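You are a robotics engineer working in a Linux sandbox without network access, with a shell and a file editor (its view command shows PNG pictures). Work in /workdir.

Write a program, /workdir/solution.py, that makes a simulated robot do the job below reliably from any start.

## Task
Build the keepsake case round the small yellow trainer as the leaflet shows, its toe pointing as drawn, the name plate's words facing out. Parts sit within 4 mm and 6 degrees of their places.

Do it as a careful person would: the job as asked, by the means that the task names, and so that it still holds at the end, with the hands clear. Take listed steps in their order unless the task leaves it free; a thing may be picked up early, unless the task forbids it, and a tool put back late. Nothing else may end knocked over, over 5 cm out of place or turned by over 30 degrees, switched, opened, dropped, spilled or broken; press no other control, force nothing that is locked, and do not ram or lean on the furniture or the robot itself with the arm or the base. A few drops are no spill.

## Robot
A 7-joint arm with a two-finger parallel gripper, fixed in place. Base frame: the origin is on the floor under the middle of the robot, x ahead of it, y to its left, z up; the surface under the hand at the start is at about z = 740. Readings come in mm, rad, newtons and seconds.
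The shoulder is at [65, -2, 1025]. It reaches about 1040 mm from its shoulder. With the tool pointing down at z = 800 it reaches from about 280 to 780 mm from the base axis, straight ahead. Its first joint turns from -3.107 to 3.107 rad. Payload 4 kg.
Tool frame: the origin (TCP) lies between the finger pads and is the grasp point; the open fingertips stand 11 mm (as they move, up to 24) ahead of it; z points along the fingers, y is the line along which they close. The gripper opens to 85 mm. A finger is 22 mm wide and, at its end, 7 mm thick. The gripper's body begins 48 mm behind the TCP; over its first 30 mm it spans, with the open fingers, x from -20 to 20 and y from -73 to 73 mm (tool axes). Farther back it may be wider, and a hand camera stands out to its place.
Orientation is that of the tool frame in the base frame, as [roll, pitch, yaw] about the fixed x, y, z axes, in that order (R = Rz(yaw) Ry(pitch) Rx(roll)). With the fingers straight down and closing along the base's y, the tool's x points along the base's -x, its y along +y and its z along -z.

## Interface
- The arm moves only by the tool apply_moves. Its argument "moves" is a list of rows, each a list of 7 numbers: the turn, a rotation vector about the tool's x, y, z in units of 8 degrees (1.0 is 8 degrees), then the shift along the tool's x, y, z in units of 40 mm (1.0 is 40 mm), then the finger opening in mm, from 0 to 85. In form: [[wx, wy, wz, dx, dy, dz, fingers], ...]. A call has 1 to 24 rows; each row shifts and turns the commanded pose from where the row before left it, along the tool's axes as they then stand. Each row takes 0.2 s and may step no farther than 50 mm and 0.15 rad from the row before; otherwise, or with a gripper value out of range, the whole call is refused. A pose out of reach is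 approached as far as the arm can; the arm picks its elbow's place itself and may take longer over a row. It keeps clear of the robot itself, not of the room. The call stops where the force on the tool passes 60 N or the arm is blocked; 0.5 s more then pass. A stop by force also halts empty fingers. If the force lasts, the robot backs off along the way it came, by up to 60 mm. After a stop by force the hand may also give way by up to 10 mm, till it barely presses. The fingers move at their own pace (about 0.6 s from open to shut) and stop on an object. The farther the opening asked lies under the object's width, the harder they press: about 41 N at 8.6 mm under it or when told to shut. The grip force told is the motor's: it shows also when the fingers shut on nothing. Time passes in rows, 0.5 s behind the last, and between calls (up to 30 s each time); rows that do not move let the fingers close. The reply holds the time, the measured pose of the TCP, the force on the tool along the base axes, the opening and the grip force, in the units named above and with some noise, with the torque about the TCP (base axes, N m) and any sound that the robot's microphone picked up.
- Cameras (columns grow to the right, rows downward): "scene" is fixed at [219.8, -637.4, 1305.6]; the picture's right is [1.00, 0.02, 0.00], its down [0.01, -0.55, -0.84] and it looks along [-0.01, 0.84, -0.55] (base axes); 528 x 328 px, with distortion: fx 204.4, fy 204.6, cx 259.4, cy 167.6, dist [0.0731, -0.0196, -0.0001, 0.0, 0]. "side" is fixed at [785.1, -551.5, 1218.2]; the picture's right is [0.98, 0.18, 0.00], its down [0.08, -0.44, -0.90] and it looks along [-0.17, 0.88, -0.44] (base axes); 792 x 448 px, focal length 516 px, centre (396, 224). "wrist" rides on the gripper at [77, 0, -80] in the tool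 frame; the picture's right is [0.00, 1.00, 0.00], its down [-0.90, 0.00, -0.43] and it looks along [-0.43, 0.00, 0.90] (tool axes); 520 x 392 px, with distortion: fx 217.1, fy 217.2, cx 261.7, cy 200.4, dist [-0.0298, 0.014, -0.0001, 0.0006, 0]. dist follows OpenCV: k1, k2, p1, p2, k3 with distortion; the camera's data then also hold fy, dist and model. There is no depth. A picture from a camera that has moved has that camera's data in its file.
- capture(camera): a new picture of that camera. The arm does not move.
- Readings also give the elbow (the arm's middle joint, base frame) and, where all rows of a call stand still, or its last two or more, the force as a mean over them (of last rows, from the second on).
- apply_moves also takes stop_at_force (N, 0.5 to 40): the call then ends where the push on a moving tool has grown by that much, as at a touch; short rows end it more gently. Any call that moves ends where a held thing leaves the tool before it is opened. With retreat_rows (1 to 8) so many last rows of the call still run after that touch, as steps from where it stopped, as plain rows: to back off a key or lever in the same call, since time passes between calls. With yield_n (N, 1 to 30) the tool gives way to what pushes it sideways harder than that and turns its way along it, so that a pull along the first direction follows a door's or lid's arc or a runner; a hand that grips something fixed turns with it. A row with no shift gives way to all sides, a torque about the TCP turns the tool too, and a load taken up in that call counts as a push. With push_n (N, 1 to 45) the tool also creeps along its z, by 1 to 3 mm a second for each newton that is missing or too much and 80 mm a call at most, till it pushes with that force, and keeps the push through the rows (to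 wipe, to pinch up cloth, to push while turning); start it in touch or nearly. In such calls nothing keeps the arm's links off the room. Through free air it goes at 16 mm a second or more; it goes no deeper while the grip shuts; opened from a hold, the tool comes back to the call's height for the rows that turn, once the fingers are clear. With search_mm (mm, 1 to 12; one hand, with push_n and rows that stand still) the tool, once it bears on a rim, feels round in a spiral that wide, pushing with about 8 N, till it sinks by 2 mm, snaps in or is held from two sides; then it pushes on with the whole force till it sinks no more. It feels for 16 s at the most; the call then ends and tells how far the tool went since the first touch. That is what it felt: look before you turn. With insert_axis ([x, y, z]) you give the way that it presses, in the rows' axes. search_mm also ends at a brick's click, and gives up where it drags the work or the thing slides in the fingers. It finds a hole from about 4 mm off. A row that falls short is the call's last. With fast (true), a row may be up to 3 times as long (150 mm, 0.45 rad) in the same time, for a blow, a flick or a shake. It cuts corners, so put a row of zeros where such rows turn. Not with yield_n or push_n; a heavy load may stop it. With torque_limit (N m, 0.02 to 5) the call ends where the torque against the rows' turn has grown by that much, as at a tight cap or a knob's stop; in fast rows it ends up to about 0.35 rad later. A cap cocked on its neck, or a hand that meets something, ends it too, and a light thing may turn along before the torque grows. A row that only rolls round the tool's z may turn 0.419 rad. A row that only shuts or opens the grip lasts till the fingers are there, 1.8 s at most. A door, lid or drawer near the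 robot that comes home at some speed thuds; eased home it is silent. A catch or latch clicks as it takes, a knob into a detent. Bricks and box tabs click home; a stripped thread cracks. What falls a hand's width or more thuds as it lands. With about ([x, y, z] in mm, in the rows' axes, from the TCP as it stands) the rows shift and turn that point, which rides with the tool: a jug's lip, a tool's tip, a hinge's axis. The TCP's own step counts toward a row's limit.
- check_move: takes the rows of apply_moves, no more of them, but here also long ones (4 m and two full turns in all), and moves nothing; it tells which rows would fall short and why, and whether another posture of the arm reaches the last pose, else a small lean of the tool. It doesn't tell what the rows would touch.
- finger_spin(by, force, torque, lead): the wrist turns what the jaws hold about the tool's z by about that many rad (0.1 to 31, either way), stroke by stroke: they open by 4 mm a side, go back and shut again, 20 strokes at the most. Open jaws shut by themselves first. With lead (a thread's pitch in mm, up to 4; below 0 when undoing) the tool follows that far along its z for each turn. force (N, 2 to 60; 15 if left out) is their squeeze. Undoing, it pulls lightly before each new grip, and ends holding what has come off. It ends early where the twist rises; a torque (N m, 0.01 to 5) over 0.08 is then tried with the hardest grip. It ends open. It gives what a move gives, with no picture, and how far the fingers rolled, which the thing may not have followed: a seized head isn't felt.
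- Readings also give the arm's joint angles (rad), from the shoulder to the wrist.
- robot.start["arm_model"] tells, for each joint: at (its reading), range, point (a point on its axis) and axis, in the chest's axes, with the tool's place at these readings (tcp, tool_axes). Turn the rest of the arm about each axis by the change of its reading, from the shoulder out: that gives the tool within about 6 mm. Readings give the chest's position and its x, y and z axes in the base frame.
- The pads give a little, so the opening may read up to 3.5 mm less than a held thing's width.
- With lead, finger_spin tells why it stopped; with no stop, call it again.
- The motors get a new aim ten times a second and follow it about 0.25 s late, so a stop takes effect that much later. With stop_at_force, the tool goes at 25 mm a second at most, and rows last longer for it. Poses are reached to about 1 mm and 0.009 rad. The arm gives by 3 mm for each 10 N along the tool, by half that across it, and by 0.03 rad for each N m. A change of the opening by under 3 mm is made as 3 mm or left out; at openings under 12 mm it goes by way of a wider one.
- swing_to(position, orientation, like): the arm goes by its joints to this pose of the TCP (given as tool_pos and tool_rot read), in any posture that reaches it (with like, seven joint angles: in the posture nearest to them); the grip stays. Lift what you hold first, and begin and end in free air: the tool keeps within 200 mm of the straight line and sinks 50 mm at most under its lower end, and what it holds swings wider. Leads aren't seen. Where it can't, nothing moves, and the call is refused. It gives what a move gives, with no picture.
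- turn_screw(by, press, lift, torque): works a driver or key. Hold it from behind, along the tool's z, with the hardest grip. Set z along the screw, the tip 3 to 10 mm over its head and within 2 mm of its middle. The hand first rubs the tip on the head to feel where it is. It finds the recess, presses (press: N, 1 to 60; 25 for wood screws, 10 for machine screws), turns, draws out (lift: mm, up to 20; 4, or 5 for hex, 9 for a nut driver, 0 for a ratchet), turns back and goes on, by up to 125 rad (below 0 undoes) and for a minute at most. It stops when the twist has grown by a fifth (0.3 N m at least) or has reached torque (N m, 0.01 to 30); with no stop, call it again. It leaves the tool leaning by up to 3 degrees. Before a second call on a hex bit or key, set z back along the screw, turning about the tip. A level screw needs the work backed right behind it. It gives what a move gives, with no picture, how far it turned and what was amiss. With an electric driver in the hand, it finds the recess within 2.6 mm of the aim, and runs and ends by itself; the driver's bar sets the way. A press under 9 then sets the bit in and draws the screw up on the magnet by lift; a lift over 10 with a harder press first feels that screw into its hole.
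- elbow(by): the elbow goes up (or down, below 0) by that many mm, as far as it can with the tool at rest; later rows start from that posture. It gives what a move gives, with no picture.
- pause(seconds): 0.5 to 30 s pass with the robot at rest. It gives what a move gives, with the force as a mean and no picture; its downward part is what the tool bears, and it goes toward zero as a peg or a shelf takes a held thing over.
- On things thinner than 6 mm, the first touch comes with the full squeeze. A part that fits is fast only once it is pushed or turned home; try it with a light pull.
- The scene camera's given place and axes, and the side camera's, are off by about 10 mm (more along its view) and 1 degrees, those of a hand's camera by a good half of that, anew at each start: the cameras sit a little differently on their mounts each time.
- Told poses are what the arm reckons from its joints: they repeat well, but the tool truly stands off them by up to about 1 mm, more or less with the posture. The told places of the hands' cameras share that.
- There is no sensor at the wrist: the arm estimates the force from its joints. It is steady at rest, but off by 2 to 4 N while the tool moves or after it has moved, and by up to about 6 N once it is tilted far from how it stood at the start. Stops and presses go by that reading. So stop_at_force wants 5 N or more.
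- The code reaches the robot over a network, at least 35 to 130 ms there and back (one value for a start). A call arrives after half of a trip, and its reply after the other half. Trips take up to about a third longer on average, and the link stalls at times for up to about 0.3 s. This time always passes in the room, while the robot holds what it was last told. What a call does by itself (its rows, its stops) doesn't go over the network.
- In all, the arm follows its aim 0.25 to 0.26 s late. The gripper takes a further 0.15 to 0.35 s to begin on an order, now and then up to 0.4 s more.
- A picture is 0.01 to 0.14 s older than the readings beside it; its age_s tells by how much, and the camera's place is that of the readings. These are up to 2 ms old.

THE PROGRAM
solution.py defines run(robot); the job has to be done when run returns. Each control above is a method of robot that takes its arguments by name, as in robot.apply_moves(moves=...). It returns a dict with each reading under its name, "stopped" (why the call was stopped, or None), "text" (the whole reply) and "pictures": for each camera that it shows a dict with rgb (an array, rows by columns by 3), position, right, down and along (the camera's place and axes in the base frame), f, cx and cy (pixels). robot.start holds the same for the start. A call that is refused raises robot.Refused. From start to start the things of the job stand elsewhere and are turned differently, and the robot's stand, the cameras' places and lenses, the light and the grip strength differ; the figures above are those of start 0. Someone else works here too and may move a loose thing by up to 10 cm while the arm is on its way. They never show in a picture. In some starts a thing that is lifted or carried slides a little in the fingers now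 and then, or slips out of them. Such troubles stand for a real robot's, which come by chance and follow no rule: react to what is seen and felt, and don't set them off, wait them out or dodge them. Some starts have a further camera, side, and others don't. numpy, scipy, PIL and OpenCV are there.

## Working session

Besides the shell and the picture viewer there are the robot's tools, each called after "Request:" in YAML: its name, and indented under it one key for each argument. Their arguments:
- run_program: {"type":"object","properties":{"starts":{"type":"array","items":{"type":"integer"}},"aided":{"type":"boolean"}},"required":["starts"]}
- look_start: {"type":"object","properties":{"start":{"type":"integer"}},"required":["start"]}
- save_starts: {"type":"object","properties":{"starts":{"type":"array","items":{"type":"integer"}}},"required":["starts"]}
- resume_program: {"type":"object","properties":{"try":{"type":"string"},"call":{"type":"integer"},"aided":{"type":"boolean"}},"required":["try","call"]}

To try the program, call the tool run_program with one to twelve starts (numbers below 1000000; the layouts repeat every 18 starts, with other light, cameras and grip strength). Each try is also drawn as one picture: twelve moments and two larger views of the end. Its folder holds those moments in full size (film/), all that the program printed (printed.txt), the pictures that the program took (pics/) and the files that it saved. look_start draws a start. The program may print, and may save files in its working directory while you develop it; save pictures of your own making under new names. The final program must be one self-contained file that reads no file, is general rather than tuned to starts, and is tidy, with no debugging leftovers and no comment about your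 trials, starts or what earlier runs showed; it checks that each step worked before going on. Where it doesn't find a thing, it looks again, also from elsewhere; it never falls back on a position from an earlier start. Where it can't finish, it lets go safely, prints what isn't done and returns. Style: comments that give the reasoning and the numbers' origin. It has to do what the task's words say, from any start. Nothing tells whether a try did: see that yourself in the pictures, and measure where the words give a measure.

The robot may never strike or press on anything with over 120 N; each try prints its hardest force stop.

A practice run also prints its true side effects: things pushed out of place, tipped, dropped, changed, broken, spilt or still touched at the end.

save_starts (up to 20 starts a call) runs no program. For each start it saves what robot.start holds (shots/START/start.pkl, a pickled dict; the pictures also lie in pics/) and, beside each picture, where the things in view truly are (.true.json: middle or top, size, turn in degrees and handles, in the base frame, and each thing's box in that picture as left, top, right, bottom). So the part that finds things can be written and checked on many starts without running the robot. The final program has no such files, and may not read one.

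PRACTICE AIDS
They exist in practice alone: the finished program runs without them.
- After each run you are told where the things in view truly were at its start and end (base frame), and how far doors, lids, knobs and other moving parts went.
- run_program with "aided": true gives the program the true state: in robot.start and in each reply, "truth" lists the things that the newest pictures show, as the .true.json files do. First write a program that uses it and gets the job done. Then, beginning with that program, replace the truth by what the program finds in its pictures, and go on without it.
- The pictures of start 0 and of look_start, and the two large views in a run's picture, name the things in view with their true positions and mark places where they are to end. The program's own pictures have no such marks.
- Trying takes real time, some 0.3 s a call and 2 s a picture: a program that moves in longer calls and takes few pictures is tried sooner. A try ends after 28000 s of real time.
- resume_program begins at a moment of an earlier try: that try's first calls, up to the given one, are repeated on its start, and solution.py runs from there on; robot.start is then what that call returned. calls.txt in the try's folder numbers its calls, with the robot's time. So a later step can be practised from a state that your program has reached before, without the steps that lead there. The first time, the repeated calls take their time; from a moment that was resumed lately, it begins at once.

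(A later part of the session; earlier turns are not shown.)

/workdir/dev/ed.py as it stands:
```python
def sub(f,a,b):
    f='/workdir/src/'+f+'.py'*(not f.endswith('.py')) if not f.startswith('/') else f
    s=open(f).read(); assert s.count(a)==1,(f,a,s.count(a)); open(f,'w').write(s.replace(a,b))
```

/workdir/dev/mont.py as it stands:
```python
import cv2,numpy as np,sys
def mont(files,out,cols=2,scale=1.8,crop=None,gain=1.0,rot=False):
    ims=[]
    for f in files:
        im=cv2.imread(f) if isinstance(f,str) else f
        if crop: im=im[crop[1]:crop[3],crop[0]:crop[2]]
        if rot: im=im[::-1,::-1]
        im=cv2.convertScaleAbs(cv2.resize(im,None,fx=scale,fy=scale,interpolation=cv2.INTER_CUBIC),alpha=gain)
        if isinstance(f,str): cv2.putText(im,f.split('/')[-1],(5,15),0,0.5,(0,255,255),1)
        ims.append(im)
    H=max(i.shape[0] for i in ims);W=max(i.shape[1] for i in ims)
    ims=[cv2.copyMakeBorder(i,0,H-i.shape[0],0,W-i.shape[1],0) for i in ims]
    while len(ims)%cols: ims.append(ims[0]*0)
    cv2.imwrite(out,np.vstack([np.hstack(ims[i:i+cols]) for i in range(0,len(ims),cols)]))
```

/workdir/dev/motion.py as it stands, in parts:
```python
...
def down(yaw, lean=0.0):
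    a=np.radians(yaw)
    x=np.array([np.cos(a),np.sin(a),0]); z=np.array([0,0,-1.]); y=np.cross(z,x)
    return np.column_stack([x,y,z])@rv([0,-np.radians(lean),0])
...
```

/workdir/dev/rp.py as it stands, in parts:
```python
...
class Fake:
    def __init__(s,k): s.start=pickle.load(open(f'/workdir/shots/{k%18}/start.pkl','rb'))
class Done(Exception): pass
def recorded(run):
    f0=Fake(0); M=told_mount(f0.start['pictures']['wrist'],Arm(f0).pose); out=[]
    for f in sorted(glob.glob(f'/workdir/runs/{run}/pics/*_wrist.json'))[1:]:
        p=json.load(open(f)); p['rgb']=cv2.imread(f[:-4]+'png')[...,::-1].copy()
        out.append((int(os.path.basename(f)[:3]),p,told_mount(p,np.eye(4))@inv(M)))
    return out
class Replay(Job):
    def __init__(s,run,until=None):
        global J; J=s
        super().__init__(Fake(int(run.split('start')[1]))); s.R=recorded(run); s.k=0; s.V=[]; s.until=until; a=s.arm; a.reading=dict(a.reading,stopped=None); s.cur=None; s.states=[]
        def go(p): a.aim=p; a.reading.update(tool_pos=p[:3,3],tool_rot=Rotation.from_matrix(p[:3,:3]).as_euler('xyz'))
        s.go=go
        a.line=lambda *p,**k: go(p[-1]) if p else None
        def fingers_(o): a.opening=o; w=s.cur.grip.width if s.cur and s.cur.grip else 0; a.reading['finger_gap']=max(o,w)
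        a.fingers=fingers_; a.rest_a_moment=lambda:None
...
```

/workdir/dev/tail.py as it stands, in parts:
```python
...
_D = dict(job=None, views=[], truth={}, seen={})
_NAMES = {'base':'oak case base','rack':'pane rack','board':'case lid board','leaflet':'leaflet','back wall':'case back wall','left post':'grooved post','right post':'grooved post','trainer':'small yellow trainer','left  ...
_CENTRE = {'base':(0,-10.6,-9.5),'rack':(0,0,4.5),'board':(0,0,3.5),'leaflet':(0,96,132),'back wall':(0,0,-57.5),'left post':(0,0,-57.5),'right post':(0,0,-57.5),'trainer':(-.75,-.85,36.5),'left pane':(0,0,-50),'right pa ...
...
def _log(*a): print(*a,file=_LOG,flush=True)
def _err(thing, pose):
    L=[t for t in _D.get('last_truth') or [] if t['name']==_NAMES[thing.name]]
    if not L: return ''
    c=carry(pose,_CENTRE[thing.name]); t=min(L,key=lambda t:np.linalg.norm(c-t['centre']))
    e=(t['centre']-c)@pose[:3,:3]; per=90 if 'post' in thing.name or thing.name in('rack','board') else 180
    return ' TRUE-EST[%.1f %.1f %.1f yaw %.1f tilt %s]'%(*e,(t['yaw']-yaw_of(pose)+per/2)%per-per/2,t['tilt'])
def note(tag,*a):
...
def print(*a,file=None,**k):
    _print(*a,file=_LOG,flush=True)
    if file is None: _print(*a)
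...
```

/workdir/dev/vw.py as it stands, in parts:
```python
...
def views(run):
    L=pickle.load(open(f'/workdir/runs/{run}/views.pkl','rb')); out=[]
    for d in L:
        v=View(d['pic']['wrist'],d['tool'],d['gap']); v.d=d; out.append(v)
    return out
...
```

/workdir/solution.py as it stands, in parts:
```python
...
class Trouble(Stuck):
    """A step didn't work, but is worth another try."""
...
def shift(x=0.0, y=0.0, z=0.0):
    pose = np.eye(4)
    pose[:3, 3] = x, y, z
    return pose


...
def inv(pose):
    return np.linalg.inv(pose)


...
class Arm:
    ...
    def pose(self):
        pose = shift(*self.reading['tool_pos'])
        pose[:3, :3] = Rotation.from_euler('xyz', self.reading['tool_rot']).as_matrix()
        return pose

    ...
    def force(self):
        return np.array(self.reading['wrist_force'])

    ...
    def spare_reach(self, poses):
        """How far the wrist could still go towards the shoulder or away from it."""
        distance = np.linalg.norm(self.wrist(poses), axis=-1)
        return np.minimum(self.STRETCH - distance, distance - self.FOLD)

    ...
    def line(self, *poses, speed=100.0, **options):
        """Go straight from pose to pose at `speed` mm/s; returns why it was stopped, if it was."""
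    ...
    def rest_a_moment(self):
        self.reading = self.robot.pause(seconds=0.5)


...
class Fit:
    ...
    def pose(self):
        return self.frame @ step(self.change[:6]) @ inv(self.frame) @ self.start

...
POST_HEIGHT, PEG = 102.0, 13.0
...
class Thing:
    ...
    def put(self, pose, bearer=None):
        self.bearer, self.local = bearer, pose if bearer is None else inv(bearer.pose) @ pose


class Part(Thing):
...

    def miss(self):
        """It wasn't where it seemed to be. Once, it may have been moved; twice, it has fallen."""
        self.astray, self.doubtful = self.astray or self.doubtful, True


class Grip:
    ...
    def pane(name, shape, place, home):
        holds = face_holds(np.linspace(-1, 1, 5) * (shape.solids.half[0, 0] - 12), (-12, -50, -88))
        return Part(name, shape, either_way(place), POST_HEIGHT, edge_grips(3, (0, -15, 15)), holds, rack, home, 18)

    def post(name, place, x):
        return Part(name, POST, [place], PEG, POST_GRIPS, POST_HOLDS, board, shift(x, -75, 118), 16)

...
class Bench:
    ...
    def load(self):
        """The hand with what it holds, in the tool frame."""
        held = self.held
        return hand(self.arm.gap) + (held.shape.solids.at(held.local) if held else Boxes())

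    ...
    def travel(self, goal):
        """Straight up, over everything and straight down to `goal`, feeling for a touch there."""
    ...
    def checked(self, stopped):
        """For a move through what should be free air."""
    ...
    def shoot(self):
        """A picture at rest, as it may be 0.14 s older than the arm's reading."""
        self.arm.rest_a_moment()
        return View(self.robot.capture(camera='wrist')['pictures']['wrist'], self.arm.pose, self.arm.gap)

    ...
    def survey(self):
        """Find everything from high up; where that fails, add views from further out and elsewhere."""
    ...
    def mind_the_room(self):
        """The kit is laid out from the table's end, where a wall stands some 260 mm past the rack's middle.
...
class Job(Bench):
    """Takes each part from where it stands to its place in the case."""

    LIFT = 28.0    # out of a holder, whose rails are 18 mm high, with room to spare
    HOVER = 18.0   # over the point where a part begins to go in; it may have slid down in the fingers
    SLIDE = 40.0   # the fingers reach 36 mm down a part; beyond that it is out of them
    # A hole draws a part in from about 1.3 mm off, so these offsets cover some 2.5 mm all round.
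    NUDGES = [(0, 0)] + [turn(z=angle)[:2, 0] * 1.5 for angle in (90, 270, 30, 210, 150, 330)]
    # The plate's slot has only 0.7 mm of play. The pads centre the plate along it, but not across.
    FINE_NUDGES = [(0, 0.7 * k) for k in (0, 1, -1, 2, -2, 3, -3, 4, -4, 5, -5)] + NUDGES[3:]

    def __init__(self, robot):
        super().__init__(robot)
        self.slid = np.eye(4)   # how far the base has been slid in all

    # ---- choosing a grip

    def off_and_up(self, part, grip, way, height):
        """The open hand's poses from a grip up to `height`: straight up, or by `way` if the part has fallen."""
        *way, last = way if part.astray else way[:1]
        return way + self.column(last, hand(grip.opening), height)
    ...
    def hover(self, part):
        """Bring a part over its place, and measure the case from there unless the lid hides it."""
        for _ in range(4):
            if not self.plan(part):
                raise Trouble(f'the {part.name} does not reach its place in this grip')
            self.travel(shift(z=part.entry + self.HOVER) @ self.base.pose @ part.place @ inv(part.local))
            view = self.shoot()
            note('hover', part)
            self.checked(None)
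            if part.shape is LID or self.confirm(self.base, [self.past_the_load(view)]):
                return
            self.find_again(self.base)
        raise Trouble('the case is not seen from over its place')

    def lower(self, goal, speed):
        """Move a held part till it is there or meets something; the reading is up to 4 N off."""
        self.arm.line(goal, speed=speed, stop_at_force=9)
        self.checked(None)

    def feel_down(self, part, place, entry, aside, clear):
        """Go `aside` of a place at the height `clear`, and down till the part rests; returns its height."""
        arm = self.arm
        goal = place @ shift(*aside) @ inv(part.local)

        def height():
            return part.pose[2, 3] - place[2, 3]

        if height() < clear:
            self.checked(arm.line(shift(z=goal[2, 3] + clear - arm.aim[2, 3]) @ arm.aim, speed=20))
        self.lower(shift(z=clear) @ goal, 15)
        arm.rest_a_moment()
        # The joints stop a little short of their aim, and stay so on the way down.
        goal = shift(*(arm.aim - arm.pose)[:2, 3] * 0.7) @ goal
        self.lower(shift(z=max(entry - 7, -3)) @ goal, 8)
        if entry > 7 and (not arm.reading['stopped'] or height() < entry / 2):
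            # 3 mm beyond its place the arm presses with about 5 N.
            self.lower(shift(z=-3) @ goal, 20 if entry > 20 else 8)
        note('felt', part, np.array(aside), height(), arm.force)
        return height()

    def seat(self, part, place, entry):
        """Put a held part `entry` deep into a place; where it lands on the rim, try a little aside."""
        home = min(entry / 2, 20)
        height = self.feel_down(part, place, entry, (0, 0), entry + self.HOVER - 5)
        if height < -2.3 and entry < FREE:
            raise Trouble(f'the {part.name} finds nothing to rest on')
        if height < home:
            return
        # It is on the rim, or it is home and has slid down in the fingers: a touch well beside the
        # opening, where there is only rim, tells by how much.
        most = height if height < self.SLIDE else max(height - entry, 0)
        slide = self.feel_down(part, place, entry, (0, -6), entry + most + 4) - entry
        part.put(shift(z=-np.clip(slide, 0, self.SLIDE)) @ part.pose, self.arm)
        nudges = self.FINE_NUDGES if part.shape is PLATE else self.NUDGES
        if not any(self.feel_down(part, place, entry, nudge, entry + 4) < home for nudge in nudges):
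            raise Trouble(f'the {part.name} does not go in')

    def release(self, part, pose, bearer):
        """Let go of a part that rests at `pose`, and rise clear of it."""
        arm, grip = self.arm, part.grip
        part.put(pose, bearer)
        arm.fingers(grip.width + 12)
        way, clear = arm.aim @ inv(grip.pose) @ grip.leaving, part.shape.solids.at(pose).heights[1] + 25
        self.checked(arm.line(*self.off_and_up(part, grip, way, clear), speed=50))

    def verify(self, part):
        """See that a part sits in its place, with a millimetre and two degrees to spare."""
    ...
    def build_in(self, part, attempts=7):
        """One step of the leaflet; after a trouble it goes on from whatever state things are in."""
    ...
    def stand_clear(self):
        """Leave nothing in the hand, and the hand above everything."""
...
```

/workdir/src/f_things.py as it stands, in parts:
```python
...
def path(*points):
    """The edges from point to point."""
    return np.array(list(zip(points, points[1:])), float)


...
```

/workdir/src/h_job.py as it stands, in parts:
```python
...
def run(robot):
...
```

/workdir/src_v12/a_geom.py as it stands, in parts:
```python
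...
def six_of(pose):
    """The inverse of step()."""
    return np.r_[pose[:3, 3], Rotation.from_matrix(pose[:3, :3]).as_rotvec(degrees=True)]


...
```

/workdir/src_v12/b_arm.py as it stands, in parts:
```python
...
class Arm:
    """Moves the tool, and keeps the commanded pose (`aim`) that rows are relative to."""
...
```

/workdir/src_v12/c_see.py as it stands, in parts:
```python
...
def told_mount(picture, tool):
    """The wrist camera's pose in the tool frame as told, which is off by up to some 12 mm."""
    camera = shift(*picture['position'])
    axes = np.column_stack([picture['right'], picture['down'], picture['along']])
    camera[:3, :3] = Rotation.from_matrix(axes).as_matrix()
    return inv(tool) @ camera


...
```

```bash
cd /workdir; cp -r src src_v13; cat dev/ed.py; python3 - <<'E'
exec(open('dev/ed.py').read())
sub('h_job','''    def lower(self, goal, speed):
        """Move a held part till it is there or meets something; the reading is up to 4 N off."""
        self.arm.line(goal, speed=speed, stop_at_force=9)
        self.checked(None)

    def feel_down(self, part, place, entry, aside, clear):
        """Go `aside` of a place at the height `clear`, and down till the part rests; returns its height."""
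        arm = self.arm
        goal = place @ shift(*aside) @ inv(part.local)

        def height():
            return part.pose[2, 3] - place[2, 3]

        if height() < clear:
            self.checked(arm.line(shift(z=goal[2, 3] + clear - arm.aim[2, 3]) @ arm.aim, speed=20))
        self.lower(shift(z=clear) @ goal, 15)
        arm.rest_a_moment()
        # The joints stop a little short of their aim, and stay so on the way down.
        goal = shift(*(arm.aim - arm.pose)[:2, 3] * 0.7) @ goal
        self.lower(shift(z=max(entry - 7, -3)) @ goal, 8)
        if entry > 7 and (not arm.reading['stopped'] or height() < entry / 2):
            # 3 mm beyond its place the arm presses with about 5 N.
            self.lower(shift(z=-3) @ goal, 20 if entry > 20 else 8)
        note('felt', part, np.array(aside), height(), arm.force)
        return height()
''','''    def lower(self, goal, speed, force=9.0):
        """Move a held part; returns whether it met something on the way. The reading is up to 4 N off."""
        stopped = self.arm.line(goal, speed=speed, stop_at_force=force)
        self.checked(None)
        return bool(stopped)

    def poise(self, part, place, aside, clear):
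        """Hold a part `aside` of a place and `clear` over it; returns the aim that brings it down there."""
        arm = self.arm
        goal = place @ shift(*aside) @ inv(part.local)
        if part.height_over(place) < clear:
            self.checked(arm.line(shift(z=goal[2, 3] + clear - arm.aim[2, 3]) @ arm.aim, speed=20))
        self.lower(shift(z=clear) @ goal, 15)
        arm.rest_a_moment()
        # The joints stop a little short of their aim, and stay so on the way down.
        return shift(*(arm.aim - arm.pose)[:2, 3] * 0.7) @ goal

    def feel_down(self, part, place, entry, aside, clear):
        """Go `aside` of a place at the height `clear`, and down till the part rests; returns its height."""
        goal = self.poise(part, place, aside, clear)
        met = self.lower(shift(z=max(entry - 7, -3)) @ goal, 8)
        if entry > 7 and (not met or part.height_over(place) < entry / 2):
            # 3 mm beyond its place the arm presses with about 5 N.
            self.lower(shift(z=-3) @ goal, 20 if entry > 20 else 8)
        note('felt', part, np.array(aside), part.height_over(place), self.arm.force)
        return part.height_over(place)

    def enters_grooves(self, pane, goal):
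        """Whether a pane goes 7 mm into its grooves, rather than landing on a post.

        Held up at one end, a pane turns in the fingers at 0.4 N m. For a short one that is 8 N, so a
        light stop comes first. For the long one it is 4 N, which only shows in readings at rest.
        """
        free = self.arm.force[2]
        for depth in (7, 10):
            met = self.lower(shift(z=pane.entry - depth) @ goal, 8, force=5.5)
            note('entering', pane, depth, met, pane.height_over(goal @ pane.local), self.arm.force[2] - free)
            if met or self.arm.force[2] - free < 2.7:
                return not met
        raise Trouble(f'the {pane.name} is caught at one end')

    def slide_in(self, pane, place):
        """Let a pane down between its posts; where it lands on them, try a little aside."""
        clear = pane.entry + self.HOVER - 5
        for nudge in self.PANE_NUDGES:
            goal = self.poise(pane, place, nudge, clear)
            if self.enters_grooves(pane, goal):
                break
            clear = max(pane.height_over(place), pane.entry) + 6
        else:
            raise Trouble(f'the {pane.name} does not go in')
        self.lower(shift(z=-3) @ goal, 20)
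        note('felt', pane, np.array(nudge), pane.height_over(place), self.arm.force)
        # The hand stops short by as much as the pane has slid in the fingers, which reach 36 mm down it.
        if pane.height_over(place) > 35:
            raise Trouble(f'the {pane.name} jams between its posts')
''')
sub('h_job','''        home = min(entry / 2, 20)
        height =''','''        if entry == POST_HEIGHT:
            return self.slide_in(part, place)
        home = entry / 2
        height =''')
sub('h_job','''for k in (0, 1, -1, 2, -2, 3, -3, 4, -4, 5, -5)] + NUDGES[3:]
''','''for k in (0, 1, -1, 2, -2, 3, -3, 4, -4, 5, -5)] + NUDGES[3:]
    # A pane has 2 mm of play at each end, and 1.8 mm across the grooves' mouths.
    PANE_NUDGES = [(0, 0), (2.7, 0), (-2.7, 0), (0, 1.5), (0, -1.5), (5.4, 0), (-5.4, 0)]
''')
sub('f_things','''    def miss(self):''','''    def height_over(self, place):
        return self.pose[2, 3] - place[2, 3]

    def miss(self):''')
E
cat > dev/exp_129.py <<'E'

def _run(robot):
    d=_pk.load(open('/workdir/dev/038_start129.pkl','rb')); now=robot.start
    for t in now.get('truth') or []: print(t['name'],t['centre'],t['yaw'],t['tilt'])
    robot.start=_pk.load(open(f'/workdir/shots/{129%18}/start.pkl','rb'))
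    job=Job(robot); T=d['V'][41][0]; job.mount,job.cast=d['mount'],d['cast']
    job.arm.rest_a_moment(); job.arm.aim=job.arm.pose; job.arm.opening=0.
    for t in job.things: t.put(T[t.name])
    for p in job.parts:
        if p.name=='right pane': part=p
        elif any(np.abs(job.base.pose@q-p.pose).max()<3 for q in p.places): p.put(p.pose,job.base); p.place=p.places[0]
        elif p.holder and np.abs(p.holder.pose@p.home-p.pose).max()<5: p.put(p.pose,p.holder)
    job.mind_the_room()
    part.taken_from=(job.rack.pose@part.home,job.rack)
    part.grip=min(part.grips,key=lambda g:np.abs(job.arm.pose@inv(g.pose)-part.pose).max()); part.put(job.arm.pose@inv(part.grip.pose),job.arm)
    job.hover(part)
    for p in job.parts[:5]: _log(p.name,_err(p,p.pose))
    try:
        job.seat(part,job.base.pose@part.place,part.entry); job.shoot(); note('hover',part); job.release(part,job.base.pose@part.place,job.base); job.verify(part)
    except Trouble as t: print('Trouble',t); job.build_in(part)
    job.build_in(job.parts[6]); job.stand_clear()
E
cat src/[a-z]_*.py dev/tail.py dev/exp_129.py > solution.py; python3 -m py_compile solution.py
```

```text
def sub(f,a,b):
    f='/workdir/src/'+f+'.py'*(not f.endswith('.py')) if not f.startswith('/') else f
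    s=open(f).read(); assert s.count(a)==1,(f,a,s.count(a)); open(f,'w').write(s.replace(a,b))
```

Request:
resume_program:
  try: "038_start129"
  call: 222
  aided: true

```text
start 129: the program crashed; ended at 472 s after 33 calls; force stops 0; side effects: kc end1 is still touched; picture: runs/040_start129/film.png
truly, at the start (base frame, mm): oak case base middle [609.0, 335.0, 750.0], turned -133.0 degrees; case back wall middle [354.0, 511.0, 809.0], turned 58.0 degrees; grooved post middle [687.0, 67.0, 809.0], turned -36.0 degrees; grooved post middle [736.0, 32.0, 809.0], turned -36.0 degrees; small yellow trainer middle [789.0, 154.0, 785.0], turned 54.0 degrees; short pane middle [435.0, 379.0, 799.0], turned 58.0 degrees; short pane middle [509.0, 498.0, 799.0], turned 58.0 degrees; long pane middle [412.0, 475.0, 799.0], turned 58.0 degrees; name plate middle [680.0, 7.0, 764.0], turned -36.0 degrees; oak case lid middle [915.0, 2.0, 767.0], turned -156.0 degrees; pane rack middle [414.0, 474.0, 753.0], turned -32.0 degrees
truly, at the end (base frame, mm): oak case base middle [587.0, 323.0, 750.0], turned -115.0 degrees; case back wall middle [642.0, 298.0, 804.0], turned -115.0 degrees; grooved post middle [599.0, 442.0, 804.0], turned -115.0 degrees; grooved post middle [503.0, 238.0, 805.0], turned -25.0 degrees; small yellow trainer middle [597.0, 319.0, 797.0], turned -115.0 degrees; short pane middle [646.0, 421.0, 810.0], turned -25.0 degrees; short pane middle [531.0, 227.0, 906.0], turned -25.0 degrees; long pane middle [412.0, 475.0, 799.0], turned 58.0 degrees; name plate middle [680.0, 7.0, 764.0], turned -36.0 degrees; oak case lid middle [915.0, 2.0, 767.0], turned -156.0 degrees; pane rack middle [414.0, 474.0, 753.0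], turned -32.0 degrees; case lid board middle [816.0, 67.0, 752.0], turned -36.0 degrees; leaflet middle [873.0, 459.0, 873.0], turned -50.0 degrees
oak case base [587.0, 323.0, 750.0] -115.0 0
case back wall [642.0, 298.0, 804.0] -115.0 0
grooved post [599.0, 442.0, 804.0] -115.0 0
grooved post [503.0, 238.0, 805.0] -26.0 0
small yellow trainer [597.0, 319.0, 797.0] -115.0 0
short pane [646.0, 421.0, 810.0] -25.0 0
short pane [544.0, 218.0, 912.0] -25.0 0
long pane [412.0, 475.0, 799.0] 58.0 2
name plate [680.0, 7.0, 764.0] -36.0 0
oak case lid [915.0, 2.0, 767.0] -156.0 0
pane rack [414.0, 474.0, 753.0] -32.0 0
case lid board [816.0, 67.0, 752.0] -36.0 0
leaflet [873.0, 459.0, 873.0] -50.0 0
Trouble the right pane does not go in
cpu 1
Traceback (most recent call last):
  File "solution.py", line 2263, in _run
    job.seat(part,job.base.pose@part.place,part.entry); job.shoot(); note('hover',part); job.release(part,job.base.pose@part.place,job.base); job.verify(part)
    ~~~~~~~~^^^^^^^^^^^^^^^^^^^^^^^^^^^^^^^^^^^^^^^^^^
  File "solution.py", line 2024, in seat
    return self.slide_in(part, place)
           ~~~~~~~~~~~~~^^^^^^^^^^^^^
  File "solution.py", line 2014, in slide_in
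    raise Trouble(f'the {pane.name} does not go in')
<run_path>.Trouble: the right pane does not go in

During handling of the above exception, another exception occurred:

Traceback (most recent call last):
  File "solution.py", line 2242, in run
    try: _run(_Spy(robot))
         ~~~~^^^^^^^^^^^^^
  File "solution.py", line 2264, in _run
    except Trouble as t: print('Trouble',t); job.build_in(part)
                                             ~~~~~~~~~~~~^^^^^^
  File "solution.py", line 2131, in build_in
    self.put_back()
    ~~~~~~~~~~~~~^^
  File "solution.py", line 2080, in put_back
    self.set_down(self.held, *self.plan_rest(self.held))
                              ~~~~~~~~~~~~~~^^^^^^^^^^^
  File "solution.py", line 1792, in plan_rest
    raise Stuck(f'no grip on the {part.name} is both within reach and clear')
<run_path>.Stuck: no grip on the right pane is both within reach and clear
```

```bash
cd /workdir; cat runs/040_start129/log.txt | cut -c1-220
```

```text
oak case base [587.0, 323.0, 750.0] -115.0 0
case back wall [642.0, 298.0, 804.0] -115.0 0
grooved post [599.0, 442.0, 804.0] -115.0 0
grooved post [503.0, 238.0, 805.0] -26.0 0
small yellow trainer [597.0, 319.0, 797.0] -115.0 0
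short pane [646.0, 421.0, 810.0] -25.0 0
short pane [544.0, 218.0, 912.0] -25.0 0
long pane [412.0, 475.0, 799.0] 58.0 2
name plate [680.0, 7.0, 764.0] -36.0 0
oak case lid [915.0, 2.0, 767.0] -156.0 0
pane rack [414.0, 474.0, 753.0] -32.0 0
case lid board [816.0, 67.0, 752.0] -36.0 0
leaflet [873.0, 459.0, 873.0] -50.0 0
 432.5 v-1 plan: right pane 1.9 1 2 [  2.25   0.   -12.21 179.32  -0.   -15.69]
 437.1 v0 hover: right pane believed TRUE-EST[-11.8 -0.2 -17.9 yaw 0.5 tilt 10]
 437.1 v0 confirm: base {sup 0.94/0.92 n159 d [-1.9  2.7  0.7  0.   0.  -0.1] ±[0.1 0.1 0.2 0.  0.  0.1] TRUE-EST[1.3 -1.5 -1.2 yaw 0.4 tilt 0]}
back wall  TRUE-EST[0.2 -1.7 -0.5 yaw 0.4 tilt 0]
left post  TRUE-EST[1.6 -2.3 -0.5 yaw 0.4 tilt 0]
right post  TRUE-EST[-1.5 -1.1 -0.5 yaw -0.6 tilt 0]
trainer  TRUE-EST[0.6 -1.2 -0.5 yaw 0.4 tilt 0]
left pane  TRUE-EST[-0.9 -0.4 -0.0 yaw 0.4 tilt 0]
   [apply_moves] 440.7 stopped=stopped in row 5: the force on the tool changed by as much as was asked; the commanded pose now lies on the row's line, as far along as the tool got sound=None F=[0.6, -0.2, -0.8] gap=2.7
 440.7 v0 entering: right pane 7 True 113.9 -0.6
   [apply_moves] 445.6 stopped=stopped in row 8: the force on the tool changed by as much as was asked; the commanded pose now lies on the row's line, as far along as the tool got sound=None F=[-2.0, 0.1, 1.5] gap=2.7
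 445.6 v0 entering: right pane 7 True 113.3 2.4
   [apply_moves] 450.5 stopped=stopped in row 7: the force on the tool changed by as much as was asked; the commanded pose now lies on the row's line, as far along as the tool got sound=None F=[-0.7, -1.0, 1.2] gap=2.7
 450.5 v0 entering: right pane 7 True 114.2 0.8
   [apply_moves] 455.4 stopped=stopped in row 7: the force on the tool changed by as much as was asked; the commanded pose now lies on the row's line, as far along as the tool got sound=None F=[-0.7, -1.6, 1.3] gap=2.7
 455.4 v0 entering: right pane 7 True 114.8 0.5
   [apply_moves] 461.6 stopped=stopped in row 13: the force on the tool changed by as much as was asked; the commanded pose now lies on the row's line, as far along as the tool got sound=None F=[-1.6, -0.8, 0.4] gap=2.7
 461.6 v0 entering: right pane 7 True 107.8 -0.5
   [apply_moves] 466.8 stopped=stopped in row 8: the force on the tool changed by as much as was asked; the commanded pose now lies on the row's line, as far along as the tool got sound=None F=[-2.2, -0.9, -0.8] gap=2.7
 466.8 v0 entering: right pane 7 True 107.3 0.2
   [apply_moves] 471.7 stopped=stopped in row 5: the force on the tool changed by as much as was asked; the commanded pose now lies on the row's line, as far along as the tool got sound=None F=[-0.6, -1.0, -0.5] gap=2.7
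 471.7 v0 entering: right pane 7 True 110.9 1.4
Trouble the right pane does not go in
 471.7 v0 plan: right pane inf 1 1 [  2.25   0.   -12.21 179.32  -0.   -15.69]
cpu 1
```

```bash
cd /workdir; cat > /tmp/r129.py <<'E'
import sys; sys.argv=['x']
exec(open('/workdir/dev/rp.py').read())
V=pickle.load(open('/workdir/runs/040_start129/views.pkl','rb'))
M=told_mount(V[0]['pic']['wrist'],V[0]['tool']); f0=Fake(0); M0=told_mount(f0.start['pictures']['wrist'],Arm(f0).pose)
print(six_of(inv(M0)@M)); f3=Fake(3); print(six_of(inv(M0)@told_mount(f3.start['pictures']['wrist'],Arm(f3).pose)))
R=recorded('038_start129'); print(R[41][2].round(3), R[40][2].round(3))
d=pickle.load(open('/workdir/dev/038_start129.pkl','rb')); print(six_of(inv(M0)@d['mount'])); print(d['V'][41][0]['right pane'].round(2)); print(V[0]['tool'].round(2))
for k in (37,38,39,40,41):
    T=d['V'][k][0]; print(k,six_of(inv(T['rack'])@T['right pane']), six_of(T['base']), six_of(T['rack']))
E
python3 /tmp/r129.py
```

```text
[ 1.47  1.64  3.38  0.01 -0.06  0.06]
[ 0.84  1.6   1.16 -0.07 -0.05  0.03]
[[  0.91  -0.42  -0.   544.64]
 [ -0.42  -0.91   0.   216.53]
 [ -0.     0.    -1.   967.47]
 [  0.     0.     0.     1.  ]] [[  0.52   0.85  -0.   508.67]
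 [  0.85  -0.52  -0.   495.  ]
 [ -0.     0.    -1.   835.75]
 [  0.     0.     0.     1.  ]]
[ -0.82   1.85 -17.23  -0.01   0.12  -0.73]
[[  0.91   0.42   0.   544.67]
 [ -0.42   0.91  -0.   216.52]
 [ -0.    -0.     1.   979.48]
 [  0.     0.     0.     1.  ]]
[[  0.89  -0.43  -0.16 548.8 ]
 [ -0.42  -0.9    0.07 215.3 ]
 [ -0.17   0.    -0.99 967.7 ]
 [  0.     0.     0.     1.  ]]
37 [ 70. -70. 100.   0.   0.  -0.] [ 595.01  318.3   760.     -0.     -0.   -115.22] [412.72 473.49 749.     0.     0.    58.32]
38 [ 70. -70. 100.   0.   0.  -0.] [ 595.22  318.35  760.     -0.     -0.   -115.27] [412.72 473.49 749.     0.     0.    58.32]
39 [ 70.38 -65.86 100.08  -2.29   0.     0.13] [ 595.22  318.35  760.     -0.     -0.   -115.27] [412.52 473.53 749.     0.     0.    58.27]
40 [ 68.85 -70.48  98.77  -0.03   0.11   0.21] [ 595.22  318.35  760.     -0.     -0.   -115.27] [412.52 473.53 749.     0.     0.    58.27]
41 [-149.1  -247.56  230.48    0.08    0.11  -83.32] [ 595.22  318.35  760.     -0.     -0.   -115.27] [412.52 473.53 749.     0.     0.    58.27]
```

```bash
cd /workdir; python3 - <<'E'
s=open('dev/rp.py').read()
s=s.replace("M=told_mount(f0.start['pictures']['wrist'],Arm(f0).pose); out=[]","M=told_mount(f0.start['pictures']['wrist'],Arm(f0).pose); out=[]\n    k=run.split('start')[1]\n    if os.path.exists(f'/workdir/shots/{k}/start.pkl'):\n        f0.start=pickle.load(open(f'/workdir/shots/{k}/start.pkl','rb')); M=told_mount(f0.start['pictures']['wrist'],Arm(f0).pose)")
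s=s.replace("def __init__(s,k): s.start=pickle.load(open(f'/workdir/shots/{k%18}/start.pkl','rb'))","def __init__(s,k): s.start=pickle.load(open(f'/workdir/shots/{k if os.path.exists(f\"/workdir/shots/{k}\") else k%18}/start.pkl','rb'))")
open('dev/rp.py','w').write(s)
E
```

```text
(no output)
```

Request:
save_starts:
  starts: [129]

```text
shots/129: start.pkl, pics/000_scene.true.json, pics/000_wrist.true.json, pics/000_side.true.json
```

```bash
cd /workdir; timeout 550 python3 dev/rp.py 038_start129 > /tmp/rp129.txt 2>&1; sed -n '/v36/,/v52/p' /tmp/rp129.txt | grep -v twins | cut -c1-170 | head -40; cp /tmp/038_start129.pkl dev/; python3 /tmp/r129.py | tail -5
```

```text
  v36 hover: left pane
  v36 confirm: base {sup 0.97/0.95 n166 d [ 0.  -0.1 -0.1  0.   0.  -0. ]}
  v37 confirm: base {sup 0.90/0.81 n207 d [-0.1  0.1 -0.1  0.   0.  -0. ]}
  v38 confirm: rack {sup 1.00/1.00 n80 d [-0.1  0.2 -0.1  0.   0.  -0. ]}
  v38 located: right pane {sup 0.67/0.59 n108 d [0.  0.  0.1 0.  0.  0. ]}
  v38 plan: right pane 1.0 15 2 [  0.     0.   -12.02 180.     0.     0.  ]
  v39 before the grip: right pane {sup 0.72/0.60 n261 d [-0.  -0.3  0.3 -0.   0.  -0.1]} {sup 0.82/0.82 n153 d [ 1.9 -0.4 -0.  -0.1  0.  -0.1]}
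  v40 gripped: right pane 3 {sup 0.77/0.70 n100 d [-0.8  0.1 -0.6  0.   3.5  0.5]}
  v40 plan: right pane 1.0 1 2 [  0.     0.   -12.02 180.     0.     0.  ]
  v41 hover: right pane
  v41 confirm: base {sup 0.90/0.89 n177 d [-0.5 -0.   0.   0.   0.   0.1]}
Trouble with the right pane: does not go in (replay).
  v41 plan: right pane 2.6 1 1 [  0.     0.   -12.02 180.     0.     0.  ]
  v41 rest: right pane [509.22 496.48 849.51   0.     0.    58.34] [0. 0. 1.] 4 tilt 0.2 0.0
  v42 confirm: rack {sup 1.00/1.00 n96 d [-0.1 -0.2 -0.2  0.   0.   0. ]}
  v43 confirm: rack {sup 1.00/1.00 n80 d [ 0.3  0.2 -0.   0.   0.  -0.1]}
  v43 located: right pane {sup 0.63/0.63 n111 d [ 0.1 -0.2  0.  -0.1  0.   0. ]}
  v43 plan: right pane 1.0 19 2 [  0.     0.   -12.02 180.     0.     0.  ]
  v44 before the grip: right pane {sup 0.64/0.64 n266 d [-1.  -0.2  0.2 -1.1  0.   0.6]} {sup 0.84/0.84 n156 d [ 0.2 -0.1 -0.   0.   0.   0.2]}
  v45 gripped: right pane 3 {sup 0.73/0.73 n101 d [ 2.1 -0.   1.1 -0.7  2.5  0. ]}
  v45 plan: right pane 1.0 1 2 [  0.     0.   -12.02 180.     0.     0.  ]
  v46 hover: right pane
  v46 confirm: base {sup 0.45/0.36 n182 d [ 4.7 -5.2  0.2  0.   0.  -1. ]}
  v48 found again: base {sup 0.88/0.76 n438 d [ 0.  -0.  -0.2  0.   0.  -0. ]}
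  v48 plan: right pane 1.0 1 2 [  0.     0.   -12.02 180.     0.     0.  ]
  v49 hover: right pane
  v49 confirm: base {sup 0.90/0.87 n177 d [-0.   0.4  0.4  0.   0.  -0.1]}
Trouble with the right pane: does not go in (replay).
  v49 plan: right pane 2.6 1 1 [  0.     0.   -12.02 180.     0.     0.  ]
  v49 rest: right pane [510.09 496.23 849.16   0.     0.    58.95] [0. 0. 1.] 4 tilt 0.3 0.0
  v50 confirm: rack {sup 1.00/1.00 n96 d [-0.3 -0.5 -0.   0.   0.  -0. ]}
  v51 confirm: rack {sup 1.00/1.00 n80 d [ 0.   0.4  0.1  0.   0.  -0.1]}
  v51 located: right pane {sup 0.72/0.72 n109 d [0.  0.1 0.  0.1 0.  0. ]}
  v51 plan: right pane 1.0 20 2 [  0.     0.   -12.02 180.     0.     0.  ]
  v52 before the grip: right pane {sup 0.75/0.75 n262 d [ 0.2 -0.3  0.2 -0.1  0.  -0.1]} {sup 0.80/0.70 n153 d [ 0.4  0.   0.1  0.   0.  -0. ]}
37 [ 70. -70. 100.   0.   0.   0.] [ 595.05  318.28  760.     -0.     -0.   -115.25] [412.72 473.49 749.     0.     0.    58.31]
38 [ 70. -70. 100.   0.   0.   0.] [ 595.21  318.35  760.     -0.     -0.   -115.27] [412.72 473.49 749.     0.     0.    58.31]
39 [ 70.37 -65.87 100.09  -2.29   0.     0.13] [ 595.21  318.35  760.     -0.     -0.   -115.27] [412.52 473.53 749.     0.     0.    58.27]
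40 [ 69.71 -69.17 101.    -0.12   0.1    0.36] [ 595.21  318.35  760.     -0.     -0.   -115.27] [412.52 473.53 749.     0.     0.    58.27]
41 [-147.7  -248.26  232.72   -0.      0.17  -83.17] [ 595.21  318.35  760.     -0.     -0.   -115.27] [412.52 473.53 749.     0.     0.    58.27]
```

```bash
cd /workdir; python3 - <<'E'
exec(open('dev/ed.py').read())
sub('h_job','''            self.travel(shift(z=part.entry + self.HOVER) @ self.base.pose @ part.place @ inv(part.local))
''','''            # A pane may have slid much further, so it is held as high as the reach allows.
            for rise in self.HOVER * np.array([2, 1.5, 1] if part.shape.glass else [1]):
                goal = shift(z=part.entry + rise) @ self.base.pose @ part.place @ inv(part.local)
                if self.arm.spare_reach(goal) > 3:
                    break
            self.travel(goal)
''')
sub('h_job','''        clear = pane.entry + self.HOVER - 5
''','''        clear = pane.height_over(place) - 3
''')
sub('/workdir/dev/exp_129.py',"key=lambda g:np.abs(job.arm.pose@inv(g.pose)-part.pose).max())","key=lambda g:np.abs(job.arm.pose@inv(g.pose)-part.pose)[:3,:3].max()+abs(g.pose[0,3]))")
sub('/workdir/dev/exp_129.py',"shots/{129%18}","shots/129")
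sub('/workdir/dev/exp_129.py',"    job.mind_the_room()\n","    job.mind_the_room(); print(job.arm.pose.round(2))\n")
E
cat src/[a-z]_*.py dev/tail.py dev/exp_129.py > solution.py; python3 -m py_compile solution.py
```

```text
(no output)
```

Request:
resume_program:
  try: "038_start129"
  call: 222
  aided: true

```text
start 129: the program ran to its end; ended at 510 s after 50 calls; force stops 0; side effects: none; picture: runs/042_start129/film.png
truly, at the start (base frame, mm): oak case base middle [609.0, 335.0, 750.0], turned -133.0 degrees; case back wall middle [354.0, 511.0, 809.0], turned 58.0 degrees; grooved post middle [687.0, 67.0, 809.0], turned -36.0 degrees; grooved post middle [736.0, 32.0, 809.0], turned -36.0 degrees; small yellow trainer middle [789.0, 154.0, 785.0], turned 54.0 degrees; short pane middle [435.0, 379.0, 799.0], turned 58.0 degrees; short pane middle [509.0, 498.0, 799.0], turned 58.0 degrees; long pane middle [412.0, 475.0, 799.0], turned 58.0 degrees; name plate middle [680.0, 7.0, 764.0], turned -36.0 degrees; oak case lid middle [915.0, 2.0, 767.0], turned -156.0 degrees; pane rack middle [414.0, 474.0, 753.0], turned -32.0 degrees
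truly, at the end (base frame, mm): oak case base middle [587.0, 323.0, 750.0], turned -115.0 degrees; case back wall middle [642.0, 298.0, 804.0], turned -115.0 degrees; grooved post middle [600.0, 443.0, 804.0], turned -115.0 degrees; grooved post middle [503.0, 238.0, 804.0], turned -25.0 degrees; small yellow trainer middle [596.0, 319.0, 797.0], turned -115.0 degrees; short pane middle [646.0, 421.0, 810.0], turned -26.0 degrees; short pane middle [547.0, 217.0, 810.0], turned -25.0 degrees; long pane middle [552.0, 341.0, 810.0], turned 65.0 degrees; name plate middle [680.0, 7.0, 764.0], turned -36.0 degrees; oak case lid middle [915.0, 2.0, 767.0], turned -156.0 degrees; pane rack middle [414.0, 474.0, 753.0], turned -32.0 degrees; leaflet middle [873.0, 459.0, 873.0], turned -50.0 degrees; case lid board middle [816.0, 67.0, 752.0], turned -36.0 degrees
oak case base [587.0, 323.0, 750.0] -115.0 0
case back wall [642.0, 298.0, 804.0] -115.0 0
grooved post [599.0, 442.0, 804.0] -115.0 0
grooved post [503.0, 238.0, 805.0] -26.0 0
small yellow trainer [597.0, 319.0, 797.0] -115.0 0
short pane [646.0, 421.0, 810.0] -25.0 0
short pane [544.0, 218.0, 912.0] -25.0 0
long pane [412.0, 475.0, 799.0] 58.0 2
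name plate [680.0, 7.0, 764.0] -36.0 0
oak case lid [915.0, 2.0, 767.0] -156.0 0
pane rack [414.0, 474.0, 753.0] -32.0 0
case lid board [816.0, 67.0, 752.0] -36.0 0
leaflet [873.0, 459.0, 873.0] -50.0 0
[[  0.91  -0.42  -0.   547.7 ]
 [ -0.42  -0.91   0.   216.6 ]
 [ -0.     0.    -1.   969.7 ]
 [  0.     0.     0.     1.  ]]
cpu 1
```

```bash
cd /workdir; tail -n +15 runs/042_start129/log.txt | cut -c1-200 | sed 's/the force on the tool changed.*got//'
```

```text
 [ -0.42  -0.91   0.   216.6 ]
 [ -0.     0.    -1.   969.7 ]
 [  0.     0.     0.     1.  ]]
 432.5 v-1 plan: right pane 1.0 1 2 [  0.     0.   -12.02 180.     0.     0.  ]
 436.0 v0 hover: right pane believed TRUE-EST[-4.3 0.0 -19.6 yaw -0.0 tilt 0]
 436.0 v0 confirm: base {sup 0.92/0.88 n171 d [-1.   2.7  0.3  0.   0.  -0. ] ±[0.1 0.1 0.3 0.  0.  0.1] TRUE-EST[0.3 -1.5 -0.8 yaw 0.3 tilt 0]}
back wall  TRUE-EST[-0.6 -1.7 -0.5 yaw 0.3 tilt 0]
left post  TRUE-EST[0.6 -2.1 -0.5 yaw 0.3 tilt 0]
right post  TRUE-EST[-1.8 -0.0 -0.5 yaw -0.7 tilt 0]
trainer  TRUE-EST[-0.3 -1.2 -0.5 yaw 0.3 tilt 0]
left pane  TRUE-EST[-0.7 0.5 -0.0 yaw 0.3 tilt 0]
 444.1 v0 entering: right pane 7 False 95.1 1.5
   [apply_moves] 449.1 stopped=stopped in row 22:  sound=None F=[1.6, 
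 449.1 v0 felt: right pane [0 0] 20.0 [ 1.6 -2.4  0.4]
 450.2 v1 hover: right pane believed TRUE-EST[-3.8 0.4 -20.0 yaw -0.0 tilt 0]
 456.4 v2 confirm: base {sup 0.91/0.80 n206 d [ 0.3 -1.1  0.1  0.   0.  -0. ] ±[0.1 0.1 0.2 0.  0.  0.1] TRUE-EST[0.0 -0.4 -0.6 yaw 0.3 tilt 0]}
 459.8 v3 confirm: rack {sup 1.00/1.00 n96 d [ 0.4 -2.4 -0.   0.   0.  -0. ] ±[0.1 0.1 0.1 0.  0.  0.1] TRUE-EST[0.8 1.4 -0.5 yaw -0.3 tilt 0]}
 459.8 v3 twins: long pane [0.77]
 459.8 v3 located: long pane {sup 0.77/0.72 n108 d [ 0. -0.  0. -0.  0.  0.] ±[0.2 0.2 0.2 0.1 0.  0.1] TRUE-EST[0.7 1.5 0.1 yaw -0.3 tilt 2]}
 459.8 v3 plan: long pane 1.0 18 2 [  0.     0.   -12.02 180.     0.     0.  ]
 469.7 v4 before the grip: long pane {sup 0.63/0.63 n224 d [-0.2  0.2 -0.2  0.   0.  -0. ] ±[0.2 0.1 0.2 0.1 0.  0. ] TRUE-EST[0.9 1.3 0.2 yaw -0.3 tilt 2]} {sup 0.72/0.65 n115 d [-0.7  0.2 -0.  -0.3 
 475.8 v5 gripped: long pane 2.7 {sup 0.77/0.77 n71 d [-2.7 -0.1 -1.2  0.2  1.4  0.5] ±[1.  0.1 2.5 0.1 2.  0.1] TRUE-EST[3.7 -0.2 -1.2 yaw 0.2 tilt 0]} believed TRUE-EST[1.6 -0.1 0.1 yaw -0.3 tilt 0]
 477.8 v5 plan: long pane 1.0 1 2 [  0.     0.   -12.02 180.     0.     0.  ]
 484.5 v6 hover: long pane believed TRUE-EST[1.4 -0.1 -0.2 yaw 0.5 tilt 0]
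 484.5 v6 confirm: base {sup 0.96/0.95 n195 d [-1.  -1.1 -0.5  0.   0.  -0. ] ±[0.1 0.1 0.2 0.  0.  0.1] TRUE-EST[1.0 0.7 0.0 yaw 0.4 tilt 0]}
 492.9 v6 entering: long pane 7 False 96.2 1.7
 499.0 v6 felt: long pane [0 0] 0.1 [-3.2 -4.3  2. ]
   TRUTH NEW long pane [552.0, 341.0, 810.0] 65.0 0 was [552.0, 341.0, 948.0] 65.0
 509.9 v7 confirm: base {sup 0.84/0.79 n209 d [ 0.8  1.4  0.   0.   0.  -0.1] ±[0.1 0.1 0.2 0.  0.  0.1] TRUE-EST[0.3 -0.7 -0.5 yaw 0.4 tilt 0]}
cpu 1
```

```bash
cd /workdir; cat > dev/exp_pane.py <<'E'

_hover=Job.hover; _once=set(); _r=None
def _hover2(self,part):
    if part.shape.glass and part.name not in _once:
        _once.add(part.name); dx=_r.choice([-1,1])*_r.uniform(3,6.5); dz=_r.choice([0,_r.uniform(8,24)]); dy=0
        if _r.random()<.2: dx,dy=0,_r.choice([-1,1])*2.6
        print('PERTURB',part.name,round(dx,1),round(dy,1),round(dz,1)); part.put(part.pose@shift(dx,dy,dz),self.arm)
    _hover(self,part)
Job.hover=_hover2
def _run(robot):
    global _r
    job=Job(robot); job.survey(); _r=np.random.default_rng(int(abs(robot.start['tool_pos'][0]*1000)))
    for part in job.parts[:3]+job.parts[4:7]:
        try: job.build_in(part); print('IN',part.name)
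        except Stuck as t: print('STUCK',part.name,t); break
    job.stand_clear()
E
cat src/[a-z]_*.py dev/tail.py dev/exp_pane.py > solution.py; python3 -m py_compile solution.py
```

```text
(no output)
```

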